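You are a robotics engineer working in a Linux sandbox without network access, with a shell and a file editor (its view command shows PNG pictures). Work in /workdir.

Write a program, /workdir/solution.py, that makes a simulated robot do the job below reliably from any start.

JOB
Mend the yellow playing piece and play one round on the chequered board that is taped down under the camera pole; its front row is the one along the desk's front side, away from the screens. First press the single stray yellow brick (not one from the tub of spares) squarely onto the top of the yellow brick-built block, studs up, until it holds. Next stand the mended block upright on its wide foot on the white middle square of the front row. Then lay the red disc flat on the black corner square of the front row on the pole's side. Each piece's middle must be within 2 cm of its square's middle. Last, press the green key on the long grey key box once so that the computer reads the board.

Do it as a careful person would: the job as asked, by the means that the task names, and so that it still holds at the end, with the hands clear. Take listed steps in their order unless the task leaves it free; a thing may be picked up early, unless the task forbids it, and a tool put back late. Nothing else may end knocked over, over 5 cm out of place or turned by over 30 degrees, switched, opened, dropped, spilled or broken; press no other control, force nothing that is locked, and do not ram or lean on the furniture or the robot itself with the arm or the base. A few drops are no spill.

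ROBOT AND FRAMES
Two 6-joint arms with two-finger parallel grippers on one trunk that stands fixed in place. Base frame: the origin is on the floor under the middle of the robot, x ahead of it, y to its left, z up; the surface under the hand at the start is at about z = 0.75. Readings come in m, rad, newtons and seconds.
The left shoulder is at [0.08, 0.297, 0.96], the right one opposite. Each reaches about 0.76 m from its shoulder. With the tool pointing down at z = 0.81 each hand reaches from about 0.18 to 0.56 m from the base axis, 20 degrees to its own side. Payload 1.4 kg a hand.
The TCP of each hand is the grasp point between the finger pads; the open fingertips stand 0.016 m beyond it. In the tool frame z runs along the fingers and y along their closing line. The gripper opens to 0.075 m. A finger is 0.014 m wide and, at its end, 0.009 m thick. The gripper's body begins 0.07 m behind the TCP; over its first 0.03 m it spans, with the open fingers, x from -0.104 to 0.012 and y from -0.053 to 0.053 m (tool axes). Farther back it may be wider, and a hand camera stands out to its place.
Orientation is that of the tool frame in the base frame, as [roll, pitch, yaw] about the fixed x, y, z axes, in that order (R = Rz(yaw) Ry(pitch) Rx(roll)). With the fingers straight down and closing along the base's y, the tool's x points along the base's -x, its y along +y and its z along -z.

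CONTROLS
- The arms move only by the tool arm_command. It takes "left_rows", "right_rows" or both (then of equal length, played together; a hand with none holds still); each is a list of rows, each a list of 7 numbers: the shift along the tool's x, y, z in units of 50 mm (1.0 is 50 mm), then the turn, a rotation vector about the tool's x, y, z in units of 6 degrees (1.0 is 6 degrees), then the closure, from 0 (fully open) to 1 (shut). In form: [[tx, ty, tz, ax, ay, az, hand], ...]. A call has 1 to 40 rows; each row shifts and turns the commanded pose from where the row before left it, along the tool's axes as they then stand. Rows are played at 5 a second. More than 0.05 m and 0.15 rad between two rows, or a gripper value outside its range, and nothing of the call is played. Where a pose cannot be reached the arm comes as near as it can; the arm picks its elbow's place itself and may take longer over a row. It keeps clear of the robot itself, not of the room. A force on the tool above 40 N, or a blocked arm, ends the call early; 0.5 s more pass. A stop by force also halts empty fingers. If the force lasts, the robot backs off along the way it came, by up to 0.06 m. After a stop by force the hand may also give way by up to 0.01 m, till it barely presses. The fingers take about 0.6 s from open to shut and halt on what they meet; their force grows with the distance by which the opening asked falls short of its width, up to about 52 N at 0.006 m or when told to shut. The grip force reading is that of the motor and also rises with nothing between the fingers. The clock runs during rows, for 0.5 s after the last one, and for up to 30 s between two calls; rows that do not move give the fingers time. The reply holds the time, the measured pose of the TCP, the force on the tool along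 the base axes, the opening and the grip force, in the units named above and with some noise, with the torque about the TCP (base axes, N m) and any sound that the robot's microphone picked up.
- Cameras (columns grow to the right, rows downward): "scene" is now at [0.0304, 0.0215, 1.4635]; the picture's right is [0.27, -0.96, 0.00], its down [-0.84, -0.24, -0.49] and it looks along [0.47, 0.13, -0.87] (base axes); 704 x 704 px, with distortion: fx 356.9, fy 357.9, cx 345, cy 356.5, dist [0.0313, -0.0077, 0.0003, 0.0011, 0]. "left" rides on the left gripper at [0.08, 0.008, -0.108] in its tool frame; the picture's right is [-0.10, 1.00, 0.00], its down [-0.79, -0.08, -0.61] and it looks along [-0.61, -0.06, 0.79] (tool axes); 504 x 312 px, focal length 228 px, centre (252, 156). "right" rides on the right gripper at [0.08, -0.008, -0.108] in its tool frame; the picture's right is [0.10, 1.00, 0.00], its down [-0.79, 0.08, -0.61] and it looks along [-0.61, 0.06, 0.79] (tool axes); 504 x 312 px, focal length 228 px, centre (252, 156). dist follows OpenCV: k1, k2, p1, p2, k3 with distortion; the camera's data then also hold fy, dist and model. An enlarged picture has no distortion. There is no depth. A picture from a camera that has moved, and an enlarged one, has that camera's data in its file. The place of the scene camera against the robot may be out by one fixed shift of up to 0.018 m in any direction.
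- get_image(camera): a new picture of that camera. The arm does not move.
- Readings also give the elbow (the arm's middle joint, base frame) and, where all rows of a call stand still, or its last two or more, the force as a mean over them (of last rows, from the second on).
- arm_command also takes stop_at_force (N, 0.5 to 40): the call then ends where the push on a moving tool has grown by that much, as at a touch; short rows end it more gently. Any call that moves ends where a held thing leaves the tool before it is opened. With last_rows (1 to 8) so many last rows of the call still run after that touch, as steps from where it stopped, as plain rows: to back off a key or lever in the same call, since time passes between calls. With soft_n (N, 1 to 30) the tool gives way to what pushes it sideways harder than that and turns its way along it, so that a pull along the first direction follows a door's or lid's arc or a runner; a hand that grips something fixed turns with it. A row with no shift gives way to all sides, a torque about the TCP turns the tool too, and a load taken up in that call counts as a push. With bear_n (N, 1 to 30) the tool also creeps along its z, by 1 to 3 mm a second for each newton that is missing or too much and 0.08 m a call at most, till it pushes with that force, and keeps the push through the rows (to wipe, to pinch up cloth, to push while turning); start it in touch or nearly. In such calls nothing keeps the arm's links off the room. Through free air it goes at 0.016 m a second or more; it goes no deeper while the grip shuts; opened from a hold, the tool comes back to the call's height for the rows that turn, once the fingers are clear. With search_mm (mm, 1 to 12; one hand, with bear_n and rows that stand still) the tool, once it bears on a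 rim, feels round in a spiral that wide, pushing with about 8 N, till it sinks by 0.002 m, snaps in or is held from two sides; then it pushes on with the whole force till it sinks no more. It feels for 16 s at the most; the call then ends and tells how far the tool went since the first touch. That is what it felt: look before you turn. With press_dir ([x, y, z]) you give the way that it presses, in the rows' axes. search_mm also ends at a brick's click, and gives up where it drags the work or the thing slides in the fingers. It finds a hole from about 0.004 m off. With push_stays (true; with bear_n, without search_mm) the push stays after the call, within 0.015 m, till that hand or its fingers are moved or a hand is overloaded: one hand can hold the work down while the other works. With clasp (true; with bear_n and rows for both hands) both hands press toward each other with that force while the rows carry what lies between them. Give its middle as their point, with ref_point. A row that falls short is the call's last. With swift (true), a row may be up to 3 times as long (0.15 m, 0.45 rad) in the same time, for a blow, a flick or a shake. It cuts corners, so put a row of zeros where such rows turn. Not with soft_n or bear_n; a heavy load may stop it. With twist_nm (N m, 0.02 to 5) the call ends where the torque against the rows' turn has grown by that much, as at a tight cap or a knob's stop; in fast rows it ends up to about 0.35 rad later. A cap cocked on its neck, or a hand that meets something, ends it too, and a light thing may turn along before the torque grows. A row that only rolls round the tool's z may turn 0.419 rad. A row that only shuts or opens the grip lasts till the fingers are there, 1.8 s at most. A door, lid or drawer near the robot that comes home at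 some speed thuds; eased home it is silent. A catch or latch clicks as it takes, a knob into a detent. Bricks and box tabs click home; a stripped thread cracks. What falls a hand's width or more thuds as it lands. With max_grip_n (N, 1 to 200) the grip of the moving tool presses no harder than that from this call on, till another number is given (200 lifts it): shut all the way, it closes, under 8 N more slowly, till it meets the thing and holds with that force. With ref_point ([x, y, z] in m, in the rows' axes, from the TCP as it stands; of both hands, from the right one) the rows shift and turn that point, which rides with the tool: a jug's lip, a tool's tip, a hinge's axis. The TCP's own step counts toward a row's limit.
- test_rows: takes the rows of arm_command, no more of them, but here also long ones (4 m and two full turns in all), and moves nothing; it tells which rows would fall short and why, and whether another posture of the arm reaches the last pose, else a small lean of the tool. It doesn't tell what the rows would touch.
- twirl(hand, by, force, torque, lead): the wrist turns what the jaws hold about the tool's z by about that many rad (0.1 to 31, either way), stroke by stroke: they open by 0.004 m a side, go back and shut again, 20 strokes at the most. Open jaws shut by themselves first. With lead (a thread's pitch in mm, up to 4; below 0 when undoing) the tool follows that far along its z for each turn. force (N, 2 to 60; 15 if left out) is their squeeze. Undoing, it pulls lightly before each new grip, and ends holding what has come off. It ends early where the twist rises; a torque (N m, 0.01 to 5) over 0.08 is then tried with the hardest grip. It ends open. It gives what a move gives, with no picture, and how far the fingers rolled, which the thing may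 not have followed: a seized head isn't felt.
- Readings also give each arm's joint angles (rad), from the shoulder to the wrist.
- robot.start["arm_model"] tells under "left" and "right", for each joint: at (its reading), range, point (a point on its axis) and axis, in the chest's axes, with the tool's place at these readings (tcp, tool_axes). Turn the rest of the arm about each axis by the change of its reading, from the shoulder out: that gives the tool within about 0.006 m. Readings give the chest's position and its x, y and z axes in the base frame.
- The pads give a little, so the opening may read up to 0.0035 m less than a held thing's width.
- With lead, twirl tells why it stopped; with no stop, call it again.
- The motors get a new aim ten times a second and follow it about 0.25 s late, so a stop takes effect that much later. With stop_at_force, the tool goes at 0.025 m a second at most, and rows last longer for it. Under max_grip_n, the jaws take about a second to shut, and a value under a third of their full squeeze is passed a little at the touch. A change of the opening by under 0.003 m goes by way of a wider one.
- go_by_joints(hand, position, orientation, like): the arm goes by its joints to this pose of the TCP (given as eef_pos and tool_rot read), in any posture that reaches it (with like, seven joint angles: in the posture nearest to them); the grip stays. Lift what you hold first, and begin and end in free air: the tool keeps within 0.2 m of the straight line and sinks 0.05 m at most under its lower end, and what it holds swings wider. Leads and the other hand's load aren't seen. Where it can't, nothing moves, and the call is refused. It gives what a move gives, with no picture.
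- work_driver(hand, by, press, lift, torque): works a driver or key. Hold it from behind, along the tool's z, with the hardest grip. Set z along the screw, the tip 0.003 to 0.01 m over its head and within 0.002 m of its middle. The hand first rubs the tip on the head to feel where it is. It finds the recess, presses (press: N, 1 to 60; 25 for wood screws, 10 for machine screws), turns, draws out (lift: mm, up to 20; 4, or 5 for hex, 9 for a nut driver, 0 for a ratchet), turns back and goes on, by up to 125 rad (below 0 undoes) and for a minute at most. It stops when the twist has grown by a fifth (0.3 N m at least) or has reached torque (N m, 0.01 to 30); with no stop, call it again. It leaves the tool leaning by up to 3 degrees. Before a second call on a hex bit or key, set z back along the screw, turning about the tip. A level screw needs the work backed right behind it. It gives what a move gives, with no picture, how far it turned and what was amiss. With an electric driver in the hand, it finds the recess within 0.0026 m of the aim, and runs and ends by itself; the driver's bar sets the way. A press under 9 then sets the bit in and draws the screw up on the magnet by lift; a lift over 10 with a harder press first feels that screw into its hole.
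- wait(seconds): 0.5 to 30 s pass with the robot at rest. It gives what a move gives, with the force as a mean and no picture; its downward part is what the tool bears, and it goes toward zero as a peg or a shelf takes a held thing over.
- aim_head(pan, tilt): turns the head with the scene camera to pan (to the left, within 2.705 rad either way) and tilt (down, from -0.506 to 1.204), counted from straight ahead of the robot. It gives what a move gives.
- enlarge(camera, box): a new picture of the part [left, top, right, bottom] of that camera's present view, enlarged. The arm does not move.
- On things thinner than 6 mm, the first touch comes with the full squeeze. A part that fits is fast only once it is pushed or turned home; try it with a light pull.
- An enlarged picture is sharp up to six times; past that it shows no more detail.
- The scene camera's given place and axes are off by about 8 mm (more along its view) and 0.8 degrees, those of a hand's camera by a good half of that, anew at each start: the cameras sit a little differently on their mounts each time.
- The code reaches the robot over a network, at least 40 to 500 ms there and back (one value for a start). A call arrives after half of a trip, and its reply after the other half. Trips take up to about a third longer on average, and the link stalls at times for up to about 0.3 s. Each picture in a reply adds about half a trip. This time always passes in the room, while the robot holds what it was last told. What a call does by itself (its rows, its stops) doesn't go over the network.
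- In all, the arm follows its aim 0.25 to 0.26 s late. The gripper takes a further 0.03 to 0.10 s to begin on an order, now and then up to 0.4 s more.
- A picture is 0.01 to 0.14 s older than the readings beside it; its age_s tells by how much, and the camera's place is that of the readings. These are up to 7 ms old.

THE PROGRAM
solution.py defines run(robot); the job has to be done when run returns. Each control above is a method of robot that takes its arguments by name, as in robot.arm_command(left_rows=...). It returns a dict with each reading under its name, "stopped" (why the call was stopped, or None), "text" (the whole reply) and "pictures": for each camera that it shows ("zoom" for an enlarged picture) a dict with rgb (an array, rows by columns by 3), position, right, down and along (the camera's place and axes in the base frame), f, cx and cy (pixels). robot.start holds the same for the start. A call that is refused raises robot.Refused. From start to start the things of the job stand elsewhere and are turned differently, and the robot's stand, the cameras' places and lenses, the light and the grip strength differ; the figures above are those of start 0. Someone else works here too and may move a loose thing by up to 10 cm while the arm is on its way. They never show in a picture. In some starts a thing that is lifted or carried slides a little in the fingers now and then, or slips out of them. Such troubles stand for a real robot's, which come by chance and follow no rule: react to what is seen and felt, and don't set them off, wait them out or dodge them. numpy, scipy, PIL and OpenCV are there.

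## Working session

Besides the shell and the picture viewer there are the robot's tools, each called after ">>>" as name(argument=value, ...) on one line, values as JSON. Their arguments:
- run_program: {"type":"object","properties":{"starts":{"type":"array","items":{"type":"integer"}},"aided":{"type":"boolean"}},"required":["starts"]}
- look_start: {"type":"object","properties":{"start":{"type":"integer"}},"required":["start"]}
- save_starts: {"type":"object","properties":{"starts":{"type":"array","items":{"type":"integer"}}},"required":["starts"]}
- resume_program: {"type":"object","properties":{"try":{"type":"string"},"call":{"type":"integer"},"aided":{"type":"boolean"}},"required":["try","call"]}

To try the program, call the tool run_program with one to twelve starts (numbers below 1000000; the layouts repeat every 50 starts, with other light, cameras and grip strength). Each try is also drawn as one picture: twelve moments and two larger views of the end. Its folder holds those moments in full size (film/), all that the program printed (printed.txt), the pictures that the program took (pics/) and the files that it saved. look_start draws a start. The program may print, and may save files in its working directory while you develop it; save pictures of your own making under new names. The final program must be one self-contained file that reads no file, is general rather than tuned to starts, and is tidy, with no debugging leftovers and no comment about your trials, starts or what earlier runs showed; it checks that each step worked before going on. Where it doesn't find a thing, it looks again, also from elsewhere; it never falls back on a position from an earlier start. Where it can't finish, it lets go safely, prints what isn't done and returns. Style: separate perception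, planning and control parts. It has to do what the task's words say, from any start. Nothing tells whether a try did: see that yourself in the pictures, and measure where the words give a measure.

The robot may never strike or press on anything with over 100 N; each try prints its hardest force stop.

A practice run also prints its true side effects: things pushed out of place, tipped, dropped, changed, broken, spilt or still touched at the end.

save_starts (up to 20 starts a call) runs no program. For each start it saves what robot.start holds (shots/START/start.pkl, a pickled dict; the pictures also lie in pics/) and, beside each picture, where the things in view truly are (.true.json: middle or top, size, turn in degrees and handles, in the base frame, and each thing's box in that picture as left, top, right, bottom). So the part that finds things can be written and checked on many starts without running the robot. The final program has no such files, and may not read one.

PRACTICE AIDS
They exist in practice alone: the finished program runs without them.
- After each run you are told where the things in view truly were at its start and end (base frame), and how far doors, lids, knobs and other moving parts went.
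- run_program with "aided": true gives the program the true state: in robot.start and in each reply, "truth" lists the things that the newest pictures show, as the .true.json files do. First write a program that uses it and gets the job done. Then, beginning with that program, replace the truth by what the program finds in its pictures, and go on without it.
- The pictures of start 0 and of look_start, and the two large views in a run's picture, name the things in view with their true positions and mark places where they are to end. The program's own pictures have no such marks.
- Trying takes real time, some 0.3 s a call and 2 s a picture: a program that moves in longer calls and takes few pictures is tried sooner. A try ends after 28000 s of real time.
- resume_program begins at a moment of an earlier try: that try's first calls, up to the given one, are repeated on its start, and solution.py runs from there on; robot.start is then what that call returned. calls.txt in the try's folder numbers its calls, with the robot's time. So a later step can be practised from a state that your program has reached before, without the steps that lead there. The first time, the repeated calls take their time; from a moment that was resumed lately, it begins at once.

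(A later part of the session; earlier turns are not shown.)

View /workdir/dev/m1.png

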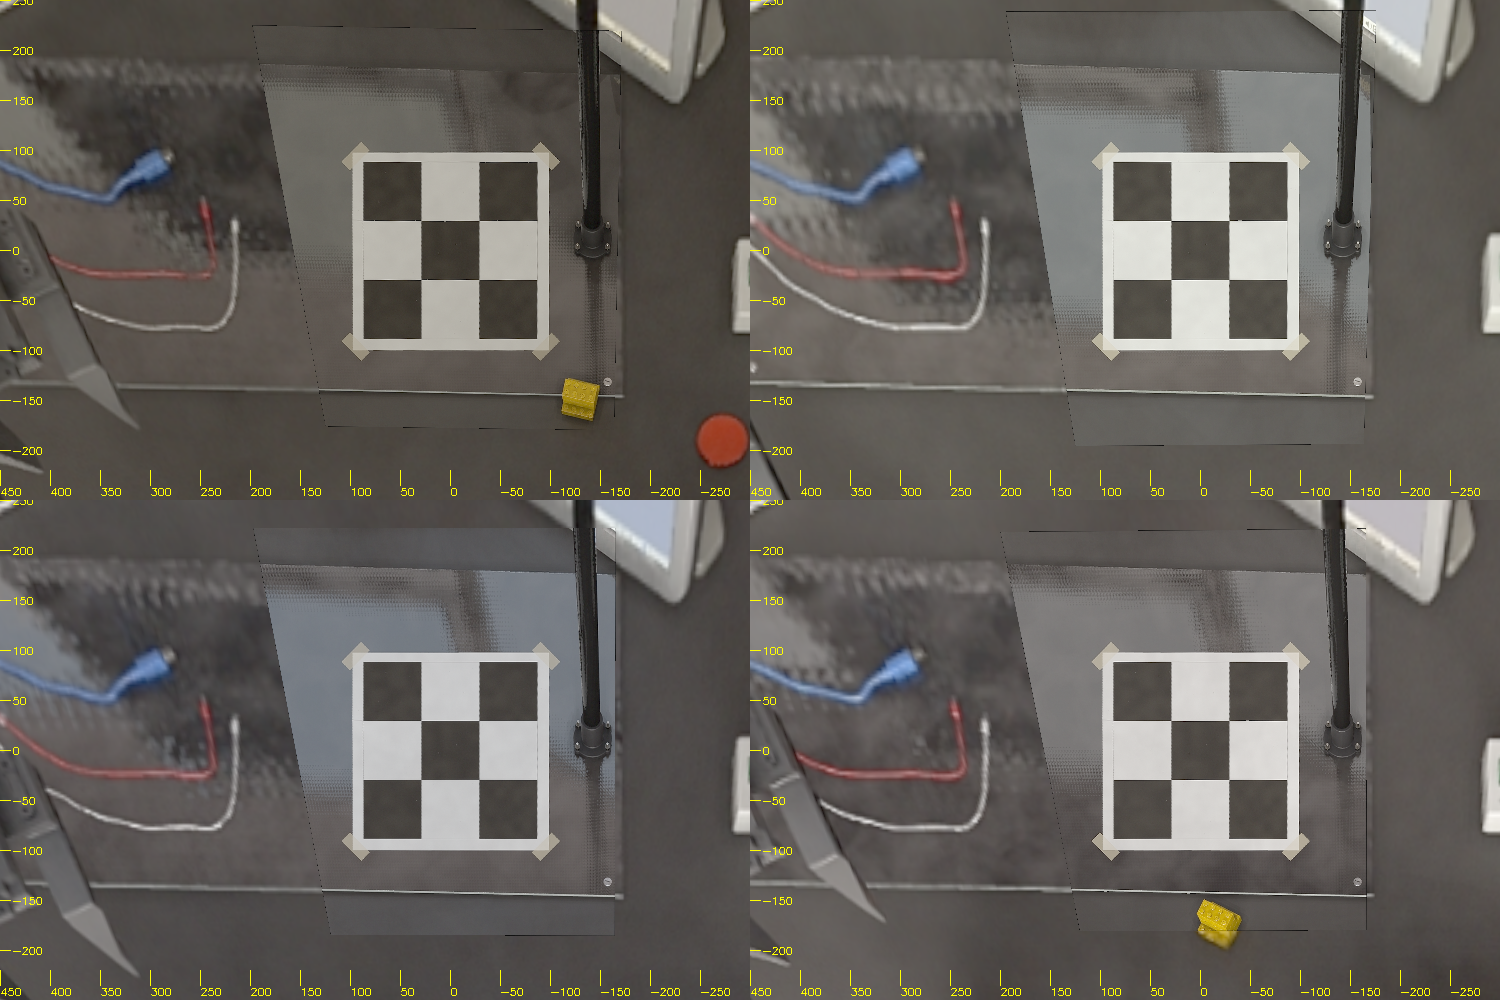

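```bash
cd /workdir; wc -l src/*.py; cat src/a_geom.py src/b_shapes.py
```

```text
  100 src/a_geom.py
  180 src/b_shapes.py
  356 src/c_fit.py
  243 src/d_find.py
   89 src/e_chain.py
  273 src/f_plan.py
  243 src/g_arm.py
  409 src/h_job.py
 1893 total
"""Mend the yellow block, set it and the red disc on the taped board, press the green key.

The file has four parts: geometry, perception, planning and control. Poses are 4 x 4
matrices in the base frame, lengths are in metres and angles in radians.
"""
import copy
import functools
import itertools
from collections import defaultdict, namedtuple

import cv2
import numpy as np
from scipy.ndimage import gaussian_filter1d
from scipy.optimize import minimize
from scipy.spatial.transform import Rotation

# ======================================================================================
# Geometry
# ======================================================================================

MM = 0.001
DEG = np.pi / 180
X, Y, Z = np.eye(3)
CORNERS = np.array(list(itertools.product((-1, 1), repeat=3)))


def rotation(vector):
    """The matrix of a rotation vector."""
    return cv2.Rodrigues(np.asarray(vector, float))[0]


def rotvec(matrix):
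    """The rotation vector of a matrix."""
    return Rotation.from_matrix(matrix).as_rotvec()


def frame(axes=np.eye(3), origin=(0, 0, 0)):
    pose = np.eye(4)
    pose[:3, :3], pose[:3, 3] = axes, origin
    return pose


def turn(vector):
    return frame(rotation(vector))


def shift(vector):
    return frame(origin=vector)


def inverse(pose):
    return np.linalg.inv(pose)


def apply(pose, points):
    """Points of a pose's frame in its parent frame; with a stack of poses, once for each."""
    origin = pose[:3, 3] if pose.ndim == 2 else pose[..., None, :3, 3]
    return np.asarray(points) @ np.swapaxes(pose[..., :3, :3], -1, -2) + origin


def turned_about(pose, vector, point):
    """The pose after a rotation about a point, both given in the pose's parent frame."""
    return shift(point) @ turn(vector) @ shift(-np.asarray(point)) @ pose


def difference(goal, pose):
    """Shift and rotation vector, along the base axes, that take a pose to a goal."""
    return np.r_[goal[:3, 3] - pose[:3, 3], rotvec(goal[:3, :3] @ pose[:3, :3].T)]


def displaced(pose, step):
    """The pose after a step as `difference` gives it."""
    return frame(rotation(step[3:]) @ pose[:3, :3], pose[:3, 3] + step[:3])


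def dot(a, b):
    return (a * b).sum(-1)


def unit(vector):
    return vector / (np.linalg.norm(vector, axis=-1, keepdims=True) + 1e-12)


def heading(vector):
    return np.arctan2(vector[1], vector[0])


def level_distance(a, b):
    return float(np.hypot(a[0] - b[0], a[1] - b[1]))


def circle(count):
    angles = np.linspace(0, 2 * np.pi, count, endpoint=False)
    return np.c_[np.cos(angles), np.sin(angles), np.zeros(count)]


def steps_within(limit, step):
    """Evenly spaced values from -limit to limit, zero among them."""
    count = int(round(limit / step))
    return np.linspace(-limit, limit, 2 * count + 1) if count else [0]


# ======================================================================================
# Perception: what the things look like
# ======================================================================================

DESK_LEVEL = 0.75
BOARD_LEVEL = DESK_LEVEL + 3 * MM
KEY_BOX_LEVEL = DESK_LEVEL + 30 * MM

STUD_PITCH, BRICK_WALL = 8 * MM, 1.2 * MM
BRICK_SIZE = np.array([31.8, 15.8, 9.6]) * MM
DISC_RADIUS, DISC_HEIGHT = 24.5 * MM, 6 * MM
SQUARE = np.array([59, 58]) * MM               # in depth, along a row
PAPER = 1.5 * SQUARE + 11 * MM                 # half the board with its white margin
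KEY_PITCH, KEY_RECESS, KEY_CAP, KEY_HEIGHT = 34 * MM, 25.5 * MM, 20.6 * MM, 5 * MM


def line_edge(a, b, spacing, facing):
    """An edge is a stack of points, their tangents and the way they face (zero for any way)."""
    points = np.linspace(a, b, int(np.linalg.norm(b - a) / spacing) + 2)[1:-1]
    return np.stack(np.broadcast_arrays(points, unit(b - a), facing))


def ring_edge(middle, radius, count, facing):
    ring = circle(count)
    return np.stack(np.broadcast_arrays(middle + radius * ring, np.cross(ring, Z), facing))


def box_edges(middle, size, spacing=0.9 * MM, facing=0 * Z):
    corners = np.unique(middle + CORNERS * size / 2, axis=0)
    return [line_edge(a, b, spacing, facing) for a, b in itertools.combinations(corners, 2)
            if np.count_nonzero(a != b) == 1]


class Shape:
    """A rigid thing as its edges and the boxes (middle, size) that can hide them."""

    def __init__(self, edges, boxes=(), middle=(0, 0, 0)):
        self.points, self.tangents, self.facing = np.concatenate(edges, 1)
        self.boxes, self.middle = boxes, np.array(middle, float)

    def visible_edges(self, pose, eye):
        """Points and tangents, in the shape's frame, of the edges that an eye can see."""
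        sight = unit(apply(inverse(pose), eye) - self.points) + 1e-9
        seen = (dot(self.facing, sight) > 0.12) | ~self.facing.any(1)
        for middle, size in self.boxes:
            near = (middle - size / 2 + 1e-5 - self.points) / sight
            far = (middle + size / 2 - 1e-5 - self.points) / sight
            enters, leaves = np.minimum(near, far).max(1), np.maximum(near, far).min(1)
            seen &= ~((enters < leaves) & (leaves > 0))
        return self.points[seen], self.tangents[seen]


class Piece(Shape):
    """A loose thing. Its origin lies in the middle of its underside.

    `solids` are the corners of its convex parts and `attitudes` the turns in which it can lie,
    upright first. `widths` pairs each axis along which it can be pinched with its width there.
    """

    def __init__(self, name, colour, height, edges, boxes, solids, widths, downs, symmetry):
        super().__init__(edges, boxes, Z * height / 2)
        self.name, self.colour, self.height = name, colour, height
        self.solids, self.corners = solids, np.concatenate(solids)
        self.span = np.linalg.norm(np.ptp(self.corners, axis=0))
        self.widths, self.symmetry = widths, symmetry
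        self.attitudes = [np.eye(4)] + [turn(unit(np.cross(Z, down) + 1e-9 * X) * np.arccos(-unit(down)[2]))
                                        for down in downs]

    def placed(self, pose):
        return [apply(pose, solid) for solid in self.solids]

    def bottom(self, pose):
        return apply(pose, self.corners)[:, 2].min()

    def top(self, pose):
        return apply(pose, self.corners)[:, 2].max()

    def beside(self, other, pose):
        """The piece with the outline that it has when another lies close by, at a pose in the piece's frame."""
        merged = copy.copy(self)
        merged.solids = self.solids + other.placed(pose)
        return merged

    def resting(self, attitude, spot):
        """The pose in which the piece lies on a spot, turned as the attitude is."""
        middle = apply(attitude, self.middle)
        return shift(spot - [middle[0], middle[1], self.bottom(attitude)]) @ attitude

    def settled(self, pose, spot):
        """The resting pose on a spot that is nearest to a measured pose."""
        mirrored = [attitude[2, :3] * [side, side, 1] for attitude in self.attitudes for side in (1, -1)]
        up = pose[:3, :3] @ max(mirrored, key=lambda axis: axis @ pose[2, :3])
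        return self.resting(turn(np.cross(up, Z)) @ frame(pose[:3, :3]), spot)

    def slant(self, pose):
        """The turn by which a measured pose is off the nearest resting one."""
        return difference(pose, self.settled(pose, np.zeros(3)))[3:]

    def resting_poses(self, spot):
        """Every way in which the piece can lie on a spot."""
        poses = []
        for attitude in self.attitudes:
            period = self.symmetry if abs(attitude[2, 2]) > 0.99 else 2 * np.pi
            poses += [self.resting(turn(Z * yaw) @ attitude, spot) for yaw in np.arange(0, period, 10 * DEG)]
        return poses


def is_upright(pose):
    return pose[2, 2] > np.cos(20 * DEG)


def brick_piece(name, storeys):
    """The single brick (no storeys), or a foot of two bricks with so many storeys on it."""
    height = (storeys + 1) * BRICK_SIZE[2]
    columns = STUD_PITCH * np.array([-1.5, -0.5, 0.5, 1.5])
    studs = [(x, y, height) for x in columns for y in columns[1:3]]
    seats = [(0, 0, level * BRICK_SIZE[2]) for level in range(bool(storeys), storeys + 1)]
    if storeys:
        seats += [(0, -STUD_PITCH, 0), (0, STUD_PITCH, 0)]
        studs += [(x, y, BRICK_SIZE[2]) for x in columns for y in columns[::3]]
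    boxes = [(seat + Z * BRICK_SIZE[2] / 2, BRICK_SIZE) for seat in seats]
    solids = [middle + CORNERS * size / 2 for middle, size in boxes]
    edges = [edge for box in boxes for edge in box_edges(*box)]
    for stud in np.array(studs):
        solids.append(np.r_[circle(8), circle(8) + Z * 0.75] * 2.4 * MM + stud)
        edges += [ring_edge(stud + Z * 1.8 * MM, 2.35 * MM, 16, Z), ring_edge(stud + Z * 1.8 * MM, 0.85 * MM, 8, Z),
                  ring_edge(stud, 2.4 * MM, 16, circle(16))]
    for seat in np.array([seat for seat in seats if seat[2] == 0]):
        edges += box_edges(seat, (BRICK_SIZE - 2 * BRICK_WALL) * (X + Y), facing=-Z)
        edges += [ring_edge(seat + X * x * STUD_PITCH, r * MM, 20, -Z) for x in (-1, 0, 1) for r in (2.4, 3.2)]
    flank = Y * storeys * BRICK_SIZE[2] + Z * STUD_PITCH if storeys else Y
    return Piece(name, "yellow", height, edges, boxes, solids, widths=[(X, BRICK_SIZE[0]), (Y, BRICK_SIZE[1])],
                 downs=[flank, X, Z], symmetry=np.pi)


def disc_piece():
    rim = circle(32) * DISC_RADIUS
    edges = [ring_edge(Z * (DISC_HEIGHT - 0.3 * MM), DISC_RADIUS - 0.2 * MM, 120, Z),
             *(ring_edge(Z * z, DISC_RADIUS - 0.2 * MM, 90, circle(90)) for z in (0.3 * MM, DISC_HEIGHT - 0.3 * MM))]
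    return Piece("disc", "red", DISC_HEIGHT, edges, [], [np.r_[rim, rim + Z * DISC_HEIGHT]],
                 widths=[(axis, 2 * DISC_RADIUS) for axis in circle(24)[:12]], downs=[], symmetry=1 * DEG)


def board_shape():
    """The board; its origin lies in the middle square and x runs from the front row to the back."""
    edges = box_edges(np.zeros(3), np.r_[2 * PAPER, 0], 3 * MM)
    for row, column in ((0, 0), (-1, -1), (-1, 1), (1, -1), (1, 1)):
        edges += box_edges(np.r_[SQUARE * [row, column], 0], np.r_[SQUARE, 0], 2 * MM)
    return Shape(edges)


def key_shape():
    """Three keys in a row along x; the origin lies on the box's top, under the first."""
    edges, boxes = [], []
    for place in np.arange(3)[:, None] * X * KEY_PITCH:
        edges += box_edges(place, (X + Y) * KEY_RECESS)
        edges += box_edges(place + Z * (KEY_HEIGHT - 0.7 * MM), (X + Y) * KEY_CAP)
        boxes.append((place + Z * 2 * MM, (X + Y) * KEY_CAP + Z * 4 * MM))
    return Shape(edges, boxes)


BRICK, BLOCK, MENDED = brick_piece("brick", 0), brick_piece("block", 2), brick_piece("mended block", 3)
DISC, BOARD, KEYS = disc_piece(), board_shape(), key_shape()

FINGER_EDGES = np.array([                      # tool x, distance behind the pad, tool z
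    [[6.1, 0.2, -2.4], [6.2, 3.3, -52.4]],
    [[5.2, 0.0, 14.5], [-3.8, 0.0, 14.6]],
    [[-8.5, -0.3, 11.1], [-37.7, 1.2, -21.6]],
    [[7.7, 2.2, 9.6], [7.9, 5.6, -10.3]],
    [[8.1, 6.3, -15.3], [8.1, 16.7, -40.0]]]) * MM
FINGER_EDGE_POINTS = (20, 4, 14, 10, 14)


def gripper_solids(tool, opening):
    """The corners of the two fingers and of the body behind them, for masking what they hide."""
    finger = np.r_[FINGER_EDGES.reshape(-1, 3), [[-45 * MM, 18 * MM, -52 * MM]]] + Y * opening / 2
    body = (CORNERS * [55, 53, 20] + [-47, 0, -75]) * MM
    return [apply(tool, solid) for solid in (finger, finger * [1, -1, 1], body)]
```

```bash
cd /workdir; cat src/c_fit.py
```

```text
# ======================================================================================
# Perception: fitting shapes to pictures
# ======================================================================================

PIECE_MERIT, HELD_MERIT, BOARD_MERIT, KEY_MERIT = 0.45, 0.5, 0.5, 0.62      # a true fit scores more than this


class View:
    """A picture with the pose of its camera and the solids that are known to block its sight."""

    def __init__(self, picture, pose, hidden=()):
        self.rgb, self.pose = picture["rgb"], pose
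        self.origin = self.pose[:3, 3]
        self.focal = np.array([picture["f"], picture.get("fy") or picture["f"]])
        self.centre = np.array([picture["cx"], picture["cy"]]) - 0.5
        self.size = np.array(self.rgb.shape[1::-1])
        if picture.get("dist") is not None:
            matrix = np.array([[self.focal[0], 0, self.centre[0]], [0, self.focal[1], self.centre[1]], [0, 0, 1]])
            self.rgb = cv2.undistort(self.rgb, matrix, np.array(picture["dist"], float))
        self.open = self._beside(hidden)

    def _beside(self, solids):
        return np.float32(1) - cv2.dilate(self.outline(solids), np.ones((7, 7), np.uint8))

    def without(self, solids):
        """The view with what some solids cover masked as well."""
        view = copy.copy(self)
        view.open = self.open * self._beside(solids)
        return view

    @staticmethod
    def stated_pose(picture):
        axes = np.array([picture["right"], picture["down"], picture["along"]]).T
        return frame(Rotation.from_matrix(axes).as_matrix(), picture["position"])

    def around(self, point, radius):
        """The part of the view within a radius of a point."""
        part, middle, half = copy.copy(self), self.project(point), radius * self.scale_at(point)
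        low = np.clip(middle - half, 0, self.size - 32).astype(int)
        high = np.clip(middle + half, low + 32, self.size).astype(int)
        part.rgb, part.open = (image[low[1]:high[1], low[0]:high[0]] for image in (self.rgb, self.open))
        part.centre, part.size = self.centre - low, high - low
        return part

    def local(self, points):
        return (np.asarray(points) - self.origin) @ self.pose[:3, :3]

    def project(self, points):
        local = self.local(points)
        return local[..., :2] / np.maximum(local[..., 2:], 1e-3) * self.focal + self.centre

    def rays(self, pixels):
        flat = (np.asarray(pixels, float) - self.centre) / self.focal
        return unit(np.concatenate([flat, np.ones_like(flat[..., :1])], -1) @ self.pose[:3, :3].T)

    def on_rays(self, pixels, point, weights):
        """The spots on the pixels' rays that are nearest to a point, the axes counting as the weights say."""
        rays = self.rays(pixels)
        distances = dot(rays * weights, (point - self.origin) * weights) / (dot(rays * weights, rays * weights) + 1e-9)
        return self.origin + rays * np.maximum(distances, MM)[:, None]

    def values_at(self, image, points):
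        return sample(image, self.project(points))

    def scale_at(self, point):
        """Pixels to the metre at a point."""
        return self.focal[0] / self.local(point)[2]

    def slid(self, shape, pose, pixels):
        """A shape's pose after it has slid over the picture by so many pixels."""
        return shift(self.pose[:3, :2] @ pixels / self.scale_at(apply(pose, shape.middle))) @ pose

    def outline(self, solids, scale=1.0):
        """The mask of convex solids, each given by its corners."""
        mask = np.zeros((int(self.size[1] * scale), int(self.size[0] * scale)), np.uint8)
        for corners in solids:
            pixels = np.clip((self.project(corners) + 0.5) * scale - 0.5, -2e4, 2e4)
            cv2.fillConvexPoly(mask, cv2.convexHull(np.round(pixels * 16).astype(np.int32)), 1, shift=4)
        return mask

    def edge_normals(self, points, tangents):
        """The pixels of points on edges, and the edges' normals in the picture."""
        pixels = self.project(points)
        along = self.project(points + tangents * 1e-4) - pixels
        return pixels, unit(np.stack([along[..., 1], -along[..., 0]], -1))


def sample(image, pixels):
    """Values of an image between its pixels; zero outside."""
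    flat = np.ascontiguousarray(pixels, np.float32).reshape(-1, pixels.shape[-2], 2)
    values = cv2.remap(image, flat, None, cv2.INTER_LINEAR, borderValue=0)
    return values.reshape(pixels.shape[:-1] + image.shape[2:])


class EdgeFitter:
    """Finds the pose at which a shape's edges lie on the edges of one view, tilting it only if allowed."""

    BINS = 8

    def __init__(self, view, may_tilt=True):
        self.view, self.may_tilt = view, may_tilt
        rgb = view.rgb.astype(np.float32)
        light = rgb[..., :2].mean(2)
        norm = 32 * (cv2.GaussianBlur(light, (0, 0), 5) + 15)
        self.tensor = np.zeros(light.shape + (2,), np.float32)
        for channel in (light, light - rgb[..., 2]):
            smooth = cv2.GaussianBlur(channel, (0, 0), 0.8)
            gx, gy = cv2.Scharr(smooth, cv2.CV_32F, 1, 0) / norm, cv2.Scharr(smooth, cv2.CV_32F, 0, 1) / norm
            self.tensor += np.dstack([gx * gx - gy * gy, 2 * gx * gy])

    @staticmethod
    def _across(tensor, normals):
        nx, ny = normals[..., 0], normals[..., 1]
        return np.sqrt(np.clip(tensor[..., 0] * (nx * nx - ny * ny) + tensor[..., 1] * 2 * nx * ny, 0, None))

    def _profiles(self, pixels, normals, offsets):
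        """Edge strength along each point's normal."""
        spots = pixels[:, None] + normals[:, None] * offsets[:, None]
        return self._across(sample(self.tensor, spots), normals[:, None])

    def _edges(self, shape, pose):
        points, tangents = shape.visible_edges(pose, self.view.origin)
        clear = self.view.values_at(self.view.open, apply(pose, points)) > 0.9
        return points[clear], tangents[clear]

    def _in_picture(self, pose, points, tangents):
        return self.view.edge_normals(apply(pose, points), tangents @ pose[:3, :3].T)

    def score(self, shape, pose):
        """From 0 to 1: how well the picture shows the edges of the shape at this pose."""
        points, tangents = self._edges(shape, pose)
        if len(points) < 40:
            return 0.0
        strength = self._profiles(*self._in_picture(pose, points, tangents), np.array([-0.7, 0, 0.7])).max(1)
        return float((strength / (strength + 0.03)).mean())

    def refine(self, shape, pose, widths=(3, 2, 1.5, 1.5, 1.2, 1.2)):
        """Draws the shape's edges onto the nearest edges of the picture."""
        may_turn = [self.may_tilt, self.may_tilt, shape is not DISC]
        damping = np.diag(np.r_[[1e4] * 3, np.where(may_turn, 30, 1e12)])
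        for width in widths:
            points, tangents = self._edges(shape, pose)
            if len(points) < 40:
                break
            pixels, normals = self._in_picture(pose, points, tangents)
            offsets = np.arange(-2.5 * width - 2, 2.5 * width + 2.01, 0.25)
            strength = gaussian_filter1d(self._profiles(pixels, normals, offsets), 3.5, axis=1)
            peaks = (strength >= np.roll(strength, 1, 1)) & (strength > np.roll(strength, -1, 1))
            peaks[:, [0, -1]] = False
            merit = peaks * strength / (strength + 0.04) * np.exp(-0.5 * (offsets / (1.5 * width)) ** 2)
            targets = pixels + normals * offsets[merit.argmax(1), None]
            for _ in range(4):
                placed = apply(pose, points)
                local = self.view.local(placed)
                miss = ((self.view.project(placed) - targets) * normals).sum(1)
                slope = np.c_[normals, -(normals * local[:, :2]).sum(1) / local[:, 2]] / local[:, 2:]
                slope = slope @ self.view.pose[:3, :3].T * self.view.focal[0]
                jacobian = np.c_[slope, np.cross(placed - pose[:3, 3], slope)]
                weighted = jacobian.T * merit.max(1) / (1 + (miss / (0.6 * width)) ** 2)
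                pose = displaced(pose, -np.linalg.solve(weighted @ jacobian + damping, weighted @ miss))
        return pose

    def _response_maps(self):
        """Half-size maps of edge strength, one for each edge direction."""
        maps = []
        for normal in circle(2 * self.BINS)[:self.BINS].astype(np.float32):
            strength = self._across(self.tensor, normal)
            strength = cv2.GaussianBlur(cv2.dilate(strength / (strength + 0.05), np.ones((3, 3))), (0, 0), 1.2)
            strength = strength[::2, ::2]
            maps.append((strength - 0.7 * cv2.GaussianBlur(strength, (0, 0), 3.5)) * self.view.open[::2, ::2])
        return np.array(maps)

    def search(self, shape, guesses, radius, tries=4):
        """Slides each guess over the picture by up to `radius`; returns the best score and pose."""
        scale = self.view.scale_at(apply(guesses[0], shape.middle))
        reach = int(np.clip(radius * scale / 2, 2, 24))
        maps = np.pad(self._response_maps, [(0, 0), (2 * reach,) * 2, (2 * reach,) * 2])
        windows = np.lib.stride_tricks.sliding_window_view(maps, (2 * reach + 1,) * 2, (1, 2))
        found, seen_at = [], None
        for pose in guesses:
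            if seen_at is None or np.trace(seen_at[:3, :3].T @ pose[:3, :3]) < 1 + 2 * np.cos(12 * DEG):
                seen_at = pose
                points, tangents = (a[::2] for a in shape.visible_edges(pose, self.view.origin))
            pixels, normals = self._in_picture(pose, points, tangents)
            bins = np.round(heading(normals.T) / np.pi * self.BINS).astype(int) % self.BINS
            cells = np.clip(np.round(pixels / 2).astype(int) + reach, 0, np.array(windows.shape[2:0:-1]) - 1)
            response = windows[bins, cells[:, 1], cells[:, 0]].mean(0)
            row, column = np.unravel_index(response.argmax(), response.shape)
            found.append((response.max(), pose, 2 * (np.array([column, row]) - reach)))
        results = []
        for _, pose, slide in sorted(found, key=lambda item: -item[0])[:tries]:
            pose = self.refine(shape, self.view.slid(shape, pose, slide))
            results.append((self.score(shape, pose), pose))
        return max(results, key=lambda item: item[0])


def poses_around(shape, pose, eye, tilt, yaw, depth):
    """Guesses around a pose, within so much tilt, yaw and distance from the eye."""
    middle = apply(pose, shape.middle)
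    sight = unit(middle - eye)
    across = unit(np.cross(Z, sight))
    return [shift(sight * d) @ turned_about(pose, a * across + b * np.cross(across, Z) + c * Z, middle)
            for c in steps_within(yaw, 3 * DEG) for a in steps_within(tilt, 3 * DEG)
            for b in steps_within(tilt, 4 * DEG) for d in steps_within(depth, 4 * MM)]


def colour_mask(rgb, colour):
    red, green, blue = np.moveaxis(cv2.GaussianBlur(rgb.astype(np.float32), (0, 0), 0.7), 2, 0)
    if colour == "yellow":
        least = np.interp(green, [0, 200, 240], [5, 95, 55])       # overexposed yellow is pale
        mask = (green - blue > least) & (green > 0.55 * red) & (green < 1.1 * red)
    elif colour == "red":
        mask = (red - np.maximum(green, blue) > 0.22 * red + 6) & (abs(green - blue) < 0.45 * (red - green))
    else:
        mask = (green - red > 0.3 * green + 5) & (green - blue > 0.2 * green + 3)
    return mask.astype(np.uint8)


def colour_spots(view, colour, point, weights=Z):
    """The places of the patches of a colour that are about as large as a piece, by default on a point's level."""
    mask = cv2.morphologyEx(colour_mask(view.rgb, colour) * (view.open > 0), cv2.MORPH_CLOSE, np.ones((3, 3)))
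    _, _, stats, centres = cv2.connectedComponentsWithStats(mask)
    spots = view.on_rays(centres[1:], point, weights)
    sizes = [np.sqrt(area) / view.scale_at(spot) for area, spot in zip(stats[1:, cv2.CC_STAT_AREA], spots)]
    return [spot for spot, size in zip(spots, sizes) if 8 * MM < size < 70 * MM]


class OutlineFitter:
    """Compares a piece's outline with the patches of its colour in one view."""

    RESOLUTION = 1.2 / MM

    def __init__(self, view, colour, spot):
        self.view, self.scale = view, self.RESOLUTION / view.scale_at(spot)
        size = tuple((view.size * self.scale).astype(int))
        evidence = (colour_mask(view.rgb, colour) - np.float32(0.5)) * view.open
        self.evidence = cv2.resize(evidence, size, interpolation=cv2.INTER_AREA)
        self.open = cv2.resize(view.open, size, interpolation=cv2.INTER_AREA)

    def _template(self, piece, pose):
        """Weights that ask for the colour inside the outline, and for none in a rim around it."""
        inside = self.view.outline(piece.placed(pose), self.scale)
        rim = (cv2.dilate(inside, np.ones((7, 7), np.uint8)) - inside) * self.open
        inside = inside * self.open
        return inside / max(inside.sum(), 50) - rim / max(rim.sum(), 50)

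    def score(self, piece, pose):
        """Up to 1: how well the picture shows the piece's outline at this pose."""
        return float((self._template(piece, pose) * self.evidence).sum())

    def slide(self, piece, pose, radius):
        """Slides a pose over the picture by up to `radius`; returns the best score and pose."""
        reach, template = int(radius * self.RESOLUTION), self._template(piece, pose)
        x, y, width, height = cv2.boundingRect((template != 0).astype(np.uint8))
        if not width:
            return 0.0, pose
        window = np.pad(self.evidence, reach)[y:y + height + 2 * reach, x:x + width + 2 * reach]
        response = cv2.matchTemplate(window, template[y:y + height, x:x + width], cv2.TM_CCORR)
        _, score, _, place = cv2.minMaxLoc(response)
        return score, self.view.slid(piece, pose, (np.array(place) - reach) / self.scale)


def fit_piece(view, piece, guesses, radius, tilt=0.0, depth=0.0, merit=PIECE_MERIT):
    """Finds a piece by its outline among the guesses and then by its edges.

    Returns the pose, or None, and the evidence for it, which grows with the length of edge that fits.
    """
    middle = apply(guesses[0], piece.middle)
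    view = view.around(middle, piece.span / 2 + radius + 6 * MM)
    outlines = OutlineFitter(view, piece.colour, middle)
    rough = sorted((outlines.slide(piece, guess, radius) for guess in guesses), key=lambda fit: -fit[0])
    distinct = []
    for score, pose in rough:
        alike = any(np.linalg.norm(difference(pose, other)[3:]) < 25 * DEG for other in distinct)
        if score > max(0.4, rough[0][0] - 0.12) and len(distinct) < 4 and not alike:
            distinct.append(pose)
    edges, fits = EdgeFitter(view, may_tilt=tilt > 0), [(None, 0.0)]
    for pose in distinct:
        yaw = min(6 * DEG, piece.symmetry)
        score, pose = edges.search(piece, poses_around(piece, pose, view.origin, tilt, yaw, depth), 4 * MM, 3)
        outline, length = outlines.score(piece, pose), len(piece.visible_edges(pose, view.origin)[0])
        if score * outline > merit:
            chance = 0.4 if is_upright(pose) else 0.5          # a fallen piece needs better proof
            fits.append((pose, (score - chance) * length * outline ** 4))
    return max(fits, key=lambda fit: fit[1])


def board_pattern():
    """Points spread over the board and a little beyond it, and whether each is white."""
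    along = np.array([-108, -93, -78, -58, -39, -19, 0, 19, 39, 58, 78, 93, 108]) * MM
    points = np.array(list(itertools.product(along, along, [0])))
    square = np.round(points[:, :2] / SQUARE)
    black = (abs(square).max(1) <= 1) & (square.sum(1) % 2 == 0)
    return points, ((abs(points[:, :2]) < PAPER).all(1) & ~black).astype(np.float32)


PATTERN_POINTS, PATTERN_WHITE = board_pattern()


def pattern_scores(view, poses):
    """For each pose of the board, the correlation of its pattern with what the picture shows."""
    image = np.dstack([cv2.GaussianBlur(view.rgb.min(2).astype(np.float32), (0, 0), 1) / 255, view.open])
    scores = []
    for part in np.array_split(poses, len(poses) // 4000 + 1):
        grey, weight = np.moveaxis(view.values_at(image, apply(part, PATTERN_POINTS)), -1, 0)
        total = weight.sum(1, keepdims=True) + 1e-6
        grey, white = (values - dot(values, weight)[:, None] / total for values in (grey, PATTERN_WHITE))
        spread = np.sqrt((dot(grey ** 2, weight) + 0.003 * total[:, 0]) * dot(white ** 2, weight)) + 1e-6
        scores.append(dot(grey * white, weight) / spread * np.minimum(total[:, 0] / 50, 1))
    return np.concatenate(scores)


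def fit_board(view, guess, spreads):
    """The board's pose, or None. It is sought among poses scattered around a guess, by one spread after another."""
    edges, random = EdgeFitter(view), np.random.default_rng(0)
    pivot = guess[:3, 3] + 0.2 * unit(view.origin - guess[:3, 3])
    for spread in spreads:
        pose, scatter = guess, random.normal(size=(6000, 6)) * [1, 1, 0.5, 3, 3, 3] * spread
        scatter[0] = 0
        for share in (1, 0.5, 0.3, 0.15):
            turns = Rotation.from_rotvec(scatter[:, 3:] * share).as_matrix()
            poses = np.repeat(pose[None], len(scatter), 0)
            poses[:, :3, :3] = turns @ pose[:3, :3]
            poses[:, :3, 3] = pivot + turns @ (pose[:3, 3] - pivot) + scatter[:, :3] * share
            pose = poses[pattern_scores(view, poses).argmax()]
        pose = edges.refine(BOARD, pose, widths=(8, 6, 4, 3, 2, 1.5, 1.2))
        if min(edges.score(BOARD, pose), pattern_scores(view, pose[None])[0]) > BOARD_MERIT:
            return pose
    return None


def calibrate_mount(picture, tool, opening):
    """The hand camera's pose in the tool frame, corrected so that the fingers' edges fit."""
    view = View(picture, inverse(tool) @ View.stated_pose(picture))
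    points = np.concatenate([np.linspace(a, b, n) for (a, b), n in zip(FINGER_EDGES, FINGER_EDGE_POINTS)])
    tangents = np.repeat(unit(FINGER_EDGES[:, 1] - FINGER_EDGES[:, 0]), FINGER_EDGE_POINTS, 0)
    points, tangents = (np.r_[a, a * [1, -1, 1]] for a in (points + Y * opening / 2, tangents))
    nx, ny = view.edge_normals(points, tangents)[1].T
    grey = cv2.GaussianBlur(np.log(view.rgb.astype(np.float32).mean(2) + 10), (0, 0), 0.9)
    gradient = np.dstack([cv2.Sobel(grey, cv2.CV_32F, 1, 0), cv2.Sobel(grey, cv2.CV_32F, 0, 1)]) / 8

    def merit(offsets):
        gx, gy = np.moveaxis(sample(gradient, view.project(points - offsets[:, None])), -1, 0)
        strength = np.clip(abs(gx * nx + gy * ny) - abs(gx * ny - gy * nx), 0, None)
        return (strength / (strength + 0.04)).mean(1)

    sideways, forward = np.arange(-12, 12.1, 0.6), np.arange(-22, 22.1, 1.5)
    grid = np.array(list(itertools.product(sideways, sideways, forward))) @ view.pose[:3, :3].T
    best = grid[np.concatenate([merit(part * MM) for part in np.array_split(grid, 16)]).argmax()]
    simplex = best + np.r_[np.zeros((1, 3)), np.eye(3) / 2]
    result = minimize(lambda offset: -merit(offset[None] * MM)[0], best, method="Nelder-Mead",
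                      options=dict(initial_simplex=simplex, xatol=0.02, fatol=1e-4))
    return shift(result.x * MM) @ view.pose
```

```bash
cd /workdir; cat src/d_find.py
```

```text
# ======================================================================================
# Perception: finding the things
# ======================================================================================

SEARCH_RADIUS = 0.9                            # around the robot's base
BLIND_STRIP = 0.205                            # nearer than this, the robot's foot hides things from the head
LOOSE_GAP = 1.25 * MM                          # under a brick that lies on the studs without being pressed home


def is_taped(view, board):
    """Whether strips of tape stick out beside the paper's corners."""
    ends = np.array([[[*(corner[:2] * (PAPER + offset * MM)), 0] for offset in (np.r_[4, -7], np.r_[-7, 4])]
                     for corner in CORNERS[::2]])
    grey = cv2.GaussianBlur(view.rgb.mean(2).astype(np.float32), (0, 0), 1)
    white = np.median(view.values_at(grey, apply(board, PATTERN_POINTS[PATTERN_WHITE > 0])))
    return (view.values_at(grey, apply(board, ends)).min(1) > 0.45 * white).sum() >= 2


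def find_taped_board(camera):
    """The taped board's pose, but for quarter turns, or None."""
    grid = np.arange(-SEARCH_RADIUS, SEARCH_RADIUS, 14 * MM)
    spots = np.array([(x, y, BOARD_LEVEL) for x in grid for y in grid if x > 0.1 and np.hypot(x, y) < SEARCH_RADIUS])
    poses = np.concatenate([[turn(Z * yaw)] * len(spots) for yaw in np.arange(6) * 15 * DEG])
    poses[:, :3, 3] = np.tile(spots, (6, 1))
    scores = pattern_scores(camera.look(), poses)
    while scores.max() > 0.4:
        guess = poses[scores.argmax()]
        scores[np.linalg.norm(poses[:, :3, 3] - guess[:3, 3], axis=1) < 0.12] = 0
        view = camera.look(guess[:3, 3], 0.32)
        board = fit_board(view, guess, (15 * MM, 20 * MM))
        if board is not None and is_taped(view, board):
            return board
    return None


def find_green_key(camera):
    """The pose of the row of keys that begins with a green one, or None."""
    fits = [(KEY_MERIT, None)]
    for spot in colour_spots(camera.look(), "green", Z * (KEY_BOX_LEVEL + KEY_HEIGHT)):
        if np.hypot(*spot[:2]) < SEARCH_RADIUS:
            view = camera.look(spot, 0.2)
            guesses = [shift(spot - Z * KEY_HEIGHT) @ turn(Z * yaw) for yaw in np.arange(0, 360, 3) * DEG]
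            fits.append(EdgeFitter(view).search(KEYS, guesses, 6 * MM))
    return max(fits, key=lambda fit: fit[0])[1]


def facing_front(board, keys):
    """The board turned so that its rows run along the desk, like the keys, and row -1 is in front."""
    back = np.cross(Z, keys[:3, 0])
    back *= np.sign(back @ board[:3, 3])
    return max((board @ turn(Z * quarter * np.pi / 2) for quarter in range(4)), key=lambda pose: pose[:3, 0] @ back)


def find_pole(view, board):
    """The foot of the dark upright pole beside the board, in the board's frame, or None."""
    feet = np.r_[np.arange(-0.2, -0.11, 2 * MM), np.arange(0.11, 0.2, 2 * MM)][:, None] * Y
    axes = apply(board, feet)[:, None] + np.linspace(0.04, 0.36, 60)[:, None] * Z
    across = unit(np.cross(axes - view.origin, Z))
    light = np.log(view.rgb.mean(2).astype(np.float32) + 10)
    left, core_left, core, core_right, right = (view.values_at(light, axes + across * offset * MM)
                                                for offset in (-17, -6, 0, 6, 17))
    ridge = np.clip(np.minimum(left, right) - np.median([core_left, core, core_right], 0), -0.3, 0.5).mean(1)
    return feet[ridge.argmax()] if ridge.max() > 0.2 else None


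def is_on_board(spots, board):
    return (abs(apply(inverse(board), spots)[..., :2]) < PAPER + 20 * MM).all(-1)


def put_on_desk(view, piece, pose, board, lift=0.0):
    """The pose turned about the camera and moved along the line of sight until the piece rests
    on the desk or the board, or so much higher."""
    resting = piece.settled(pose, np.zeros(3))
    middle = apply(turned_about(pose, -piece.slant(pose), view.origin), piece.middle)
    level = (BOARD_LEVEL if is_on_board(middle, board) else DESK_LEVEL) + lift
    height, sight = apply(resting, piece.middle)[2], middle - view.origin
    return piece.resting(resting, middle + sight * (level + height - middle[2]) / sight[2] - Z * height)


def lies_alone(view, spot, board):
    """Whether a spot has bare desk or the board around it, not the wall of a tub or a panel."""
    grey = view.rgb.min(2).astype(np.float32)
    black, white = np.percentile(view.values_at(grey, apply(board, PATTERN_POINTS)), [30, 85])
    around = spot + circle(36) * np.arange(8, 76, 2)[:, None, None] * MM
    is_bare = (view.values_at(grey, around) < black + 0.15 * (white - black)) | is_on_board(around, board)
    return is_on_board(spot, board) or is_bare.all(0).mean() > 1 / 3


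def in_plain_sight(view, spot, board):
    is_near = np.hypot(*spot[:2]) < SEARCH_RADIUS and apply(inverse(board), spot)[0] < PAPER[0]
    return spot[0] > BLIND_STRIP and is_near and lies_alone(view, spot, board)


def in_blind_strip(view, spot, board):
    return spot[0] < BLIND_STRIP + 40 * MM and level_distance(spot, view.origin) < 0.3


def close_views(camera, whole, colour, board, wanted):
    """Each wanted spot of a colour in a camera's whole view, with an enlarged view of it."""
    for spot in colour_spots(whole, colour, Z * (DESK_LEVEL + 10 * MM)):
        if wanted(whole, spot, board):
            yield spot - Z * 10 * MM, camera.look(spot, 0.12)


def find_pieces(camera, board, wanted):
    """Every way, as evidence, piece and pose, in which a loose piece fits a spot in view that is wanted."""
    whole, fits = camera.look(), []
    for colour, pieces in (("yellow", (BRICK, BLOCK, MENDED)), ("red", (DISC,))):
        for spot, view in close_views(camera, whole, colour, board, wanted):
            for piece in pieces:
                pose, evidence = fit_piece(view, piece, piece.resting_poses(spot), 30 * MM, camera.tilt_error)
                if pose is not None and abs(piece.bottom(pose) - DESK_LEVEL) < 35 * MM:
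                    fits.append((evidence, piece, put_on_desk(view, piece, pose, board)))
    return fits


def find_heap(camera, board, wanted):
    """Like `find_pieces`, for a brick that lies on the block or against it.
    One of the two is fitted leniently, and the other has to explain the rest of their patch."""
    fits = []
    for spot, view in close_views(camera, camera.look(), "yellow", board, wanted):
        for first, second in itertools.permutations((BRICK, BLOCK)):
            pair = {first: fit_piece(view, first, first.resting_poses(spot), 30 * MM, merit=0.3)}
            if pair[first][0] is None:
                continue
            rest = view.without(first.placed(pair[first][0]))
            pair[second] = fit_piece(rest, second, second.resting_poses(spot), 30 * MM, merit=0.55)
            if pair[second][0] is None:
                continue
            brick, block = pair[BRICK][0], pair[BLOCK][0]
            is_on_top = BRICK.bottom(brick) > BLOCK.bottom(block) + 15 * MM
            lifts = {BRICK: is_on_top * (BLOCK.top(block) - BLOCK.bottom(block)), BLOCK: 0}
            fits += [(evidence, piece, put_on_desk(view, piece, pose, board, lifts[piece]))
                     for piece, (pose, evidence) in pair.items()]
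    return fits


def explain_fits(fits, priors):
    """The poses of the set of pieces that explains the fits best, or None if one of that set is missing.

    `priors` gives for each possible set the evidence that it has to begin with.
    """
    explanations = []
    for pieces, total in priors.items():
        found = {}
        for evidence, piece, pose in sorted(fits, key=lambda fit: -fit[0]):
            alike = [apply(found[other], other.middle) for other in found if other.colour == piece.colour]
            is_apart = all(np.linalg.norm(apply(pose, piece.middle) - middle) > 19 * MM for middle in alike)
            if piece in pieces and piece not in found and is_apart:
                found[piece], total = pose, total + evidence
        explanations.append((total, found if len(found) == len(pieces) else None))
    return max(explanations, key=lambda explanation: explanation[0])[1]


def spots_near(view, colour, point):
    """The patches of a colour near a point whose height is known better than its place, the nearest first."""
    weights = np.array([1, 1, 4])
    remoteness = lambda spot: np.linalg.norm((spot - point) * weights)
    return sorted((spot for spot in colour_spots(view, colour, point, weights) if remoteness(spot) < 80 * MM),
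                  key=remoteness)


def sight_piece(camera, piece, expected, hidden=()):
    """A piece's pose as a hand camera sees it within some centimetres of a rough pose, or None."""
    middle = apply(expected, piece.middle)
    for spot in spots_near(camera.look(hidden=hidden), piece.colour, middle):
        view = camera.look(spot, 0.1, hidden)
        guesses = [shift(spot - middle + unit(spot - view.origin) * depth) @ turned_about(expected, Z * yaw, middle)
                   for yaw in steps_within(min(20 * DEG, piece.symmetry), 10 * DEG)
                   for depth in steps_within(32 * MM, 8 * MM)]
        pose, _ = fit_piece(view, piece, guesses, 20 * MM, tilt=4 * DEG, depth=5 * MM)
        if pose is not None:
            return pose
    return None


def shows_tilt(piece, pose, eye):
    """A disc that is seen square on looks the same when it is tilted a little."""
    return piece is not DISC or unit(eye - pose[:3, 3]) @ pose[:3, 2] < np.cos(16 * DEG)


def track_piece(camera, piece, guesses, hidden=()):
    """A piece's pose as a hand camera sees it close to one of the guesses or else farther off, or None."""
    middles = apply(np.array(guesses), [piece.middle])[:, 0]
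    view = camera.look(middles.mean(0), piece.span + 8 * MM + np.ptp(middles[:, 2]) / 2, hidden)
    tilt = 3 * DEG if shows_tilt(piece, guesses[0], view.origin) else 0
    fits = [fit_piece(view, piece, [guess], 8 * MM, tilt, depth=4 * MM) for guess in guesses]
    pose, _ = max(fits, key=lambda fit: fit[1])
    return sight_piece(camera, piece, guesses[0], hidden) if pose is None else pose


def squared(piece, hold, axis):
    """A hold as it is when the pads lie flat on the piece."""
    line = hold[:3, :3] @ axis
    return turned_about(hold, np.cross(line, Y * np.sign(line[1])), apply(hold, piece.middle))


def gauge_hold(camera, tool, piece, grasp):
    """How a piece sits in the fingers, as its pose in the tool frame, or None if it is not seen there."""
    is_askew = lambda hold: piece is not DISC and abs(hold[1, :3] @ grasp.axis) < np.cos(7 * DEG)
    holds = [squared(piece, grasp.hold, grasp.axis)] + [grasp.hold] * int(is_askew(grasp.hold))
    near, far = ([tool @ turned_about(hold, Y * angle, Z * 10 * MM) for hold in holds for angle in angles]
                 for angles in (steps_within(6 * DEG, 3 * DEG), steps_within(48 * DEG, 6 * DEG)))
    view = camera.look(apply(tool @ grasp.hold, piece.middle), piece.span + 14 * MM)
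    edges = EdgeFitter(view)
    fits = [edges.search(piece, near, 3 * MM)]
    if fits[0][0] < 0.7:
        slid, _ = fit_piece(view, piece, far, 14 * MM, tilt=3 * DEG, depth=4 * MM)
        fits += [] if slid is None else [(edges.score(piece, slid) - 0.04, slid)]
    for score, pose in sorted(fits, key=lambda fit: -fit[0]):
        hold = inverse(tool) @ pose
        if score > HELD_MERIT and abs(apply(hold, piece.middle)[1]) < 4 * MM:
            return hold if is_askew(hold) and is_askew(grasp.hold) else squared(piece, hold, grasp.axis)
    return None


def gauge_seat(camera, brick, block, seat):
    """The block's pose and how far off its seat the brick is that rests on it, or None.

    Depth is the least sure part of a fit, so it is taken from the fact that the two touch.
    """
    view = camera.look(apply(block, MENDED.middle), MENDED.span + 8 * MM)
    score, brick = EdgeFitter(view).search(BRICK, [brick], 2 * MM)
    block, _ = fit_piece(view.without(BRICK.placed(brick)), BLOCK, [block], 8 * MM, tilt=3 * DEG, depth=4 * MM)
    if block is None or score < HELD_MERIT:
        return None
    placed, eye = inverse(block @ seat) @ brick, apply(inverse(block @ seat), view.origin)
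    depth_error = eye * (placed[2, 3] - LOOSE_GAP) / eye[2]
    return block @ seat @ shift(depth_error) @ inverse(seat), difference(shift(-depth_error) @ placed, np.eye(4))


def sight_keys(camera, expected):
    """The pose of the row of keys as a hand camera sees it near a rough pose, or None."""
    cap = apply(expected, Z * KEY_HEIGHT)
    for spot in spots_near(camera.look(), "green", cap):
        view = camera.look(spot + expected[:3, 0] * KEY_PITCH / 2, 0.12)
        guesses = poses_around(KEYS, shift(spot - cap) @ expected, view.origin, 4 * DEG, 6 * DEG, 24 * MM)
        merit, keys = EdgeFitter(view).search(KEYS, guesses, 5 * MM)
        if merit > KEY_MERIT:
            return keys
    return None
```

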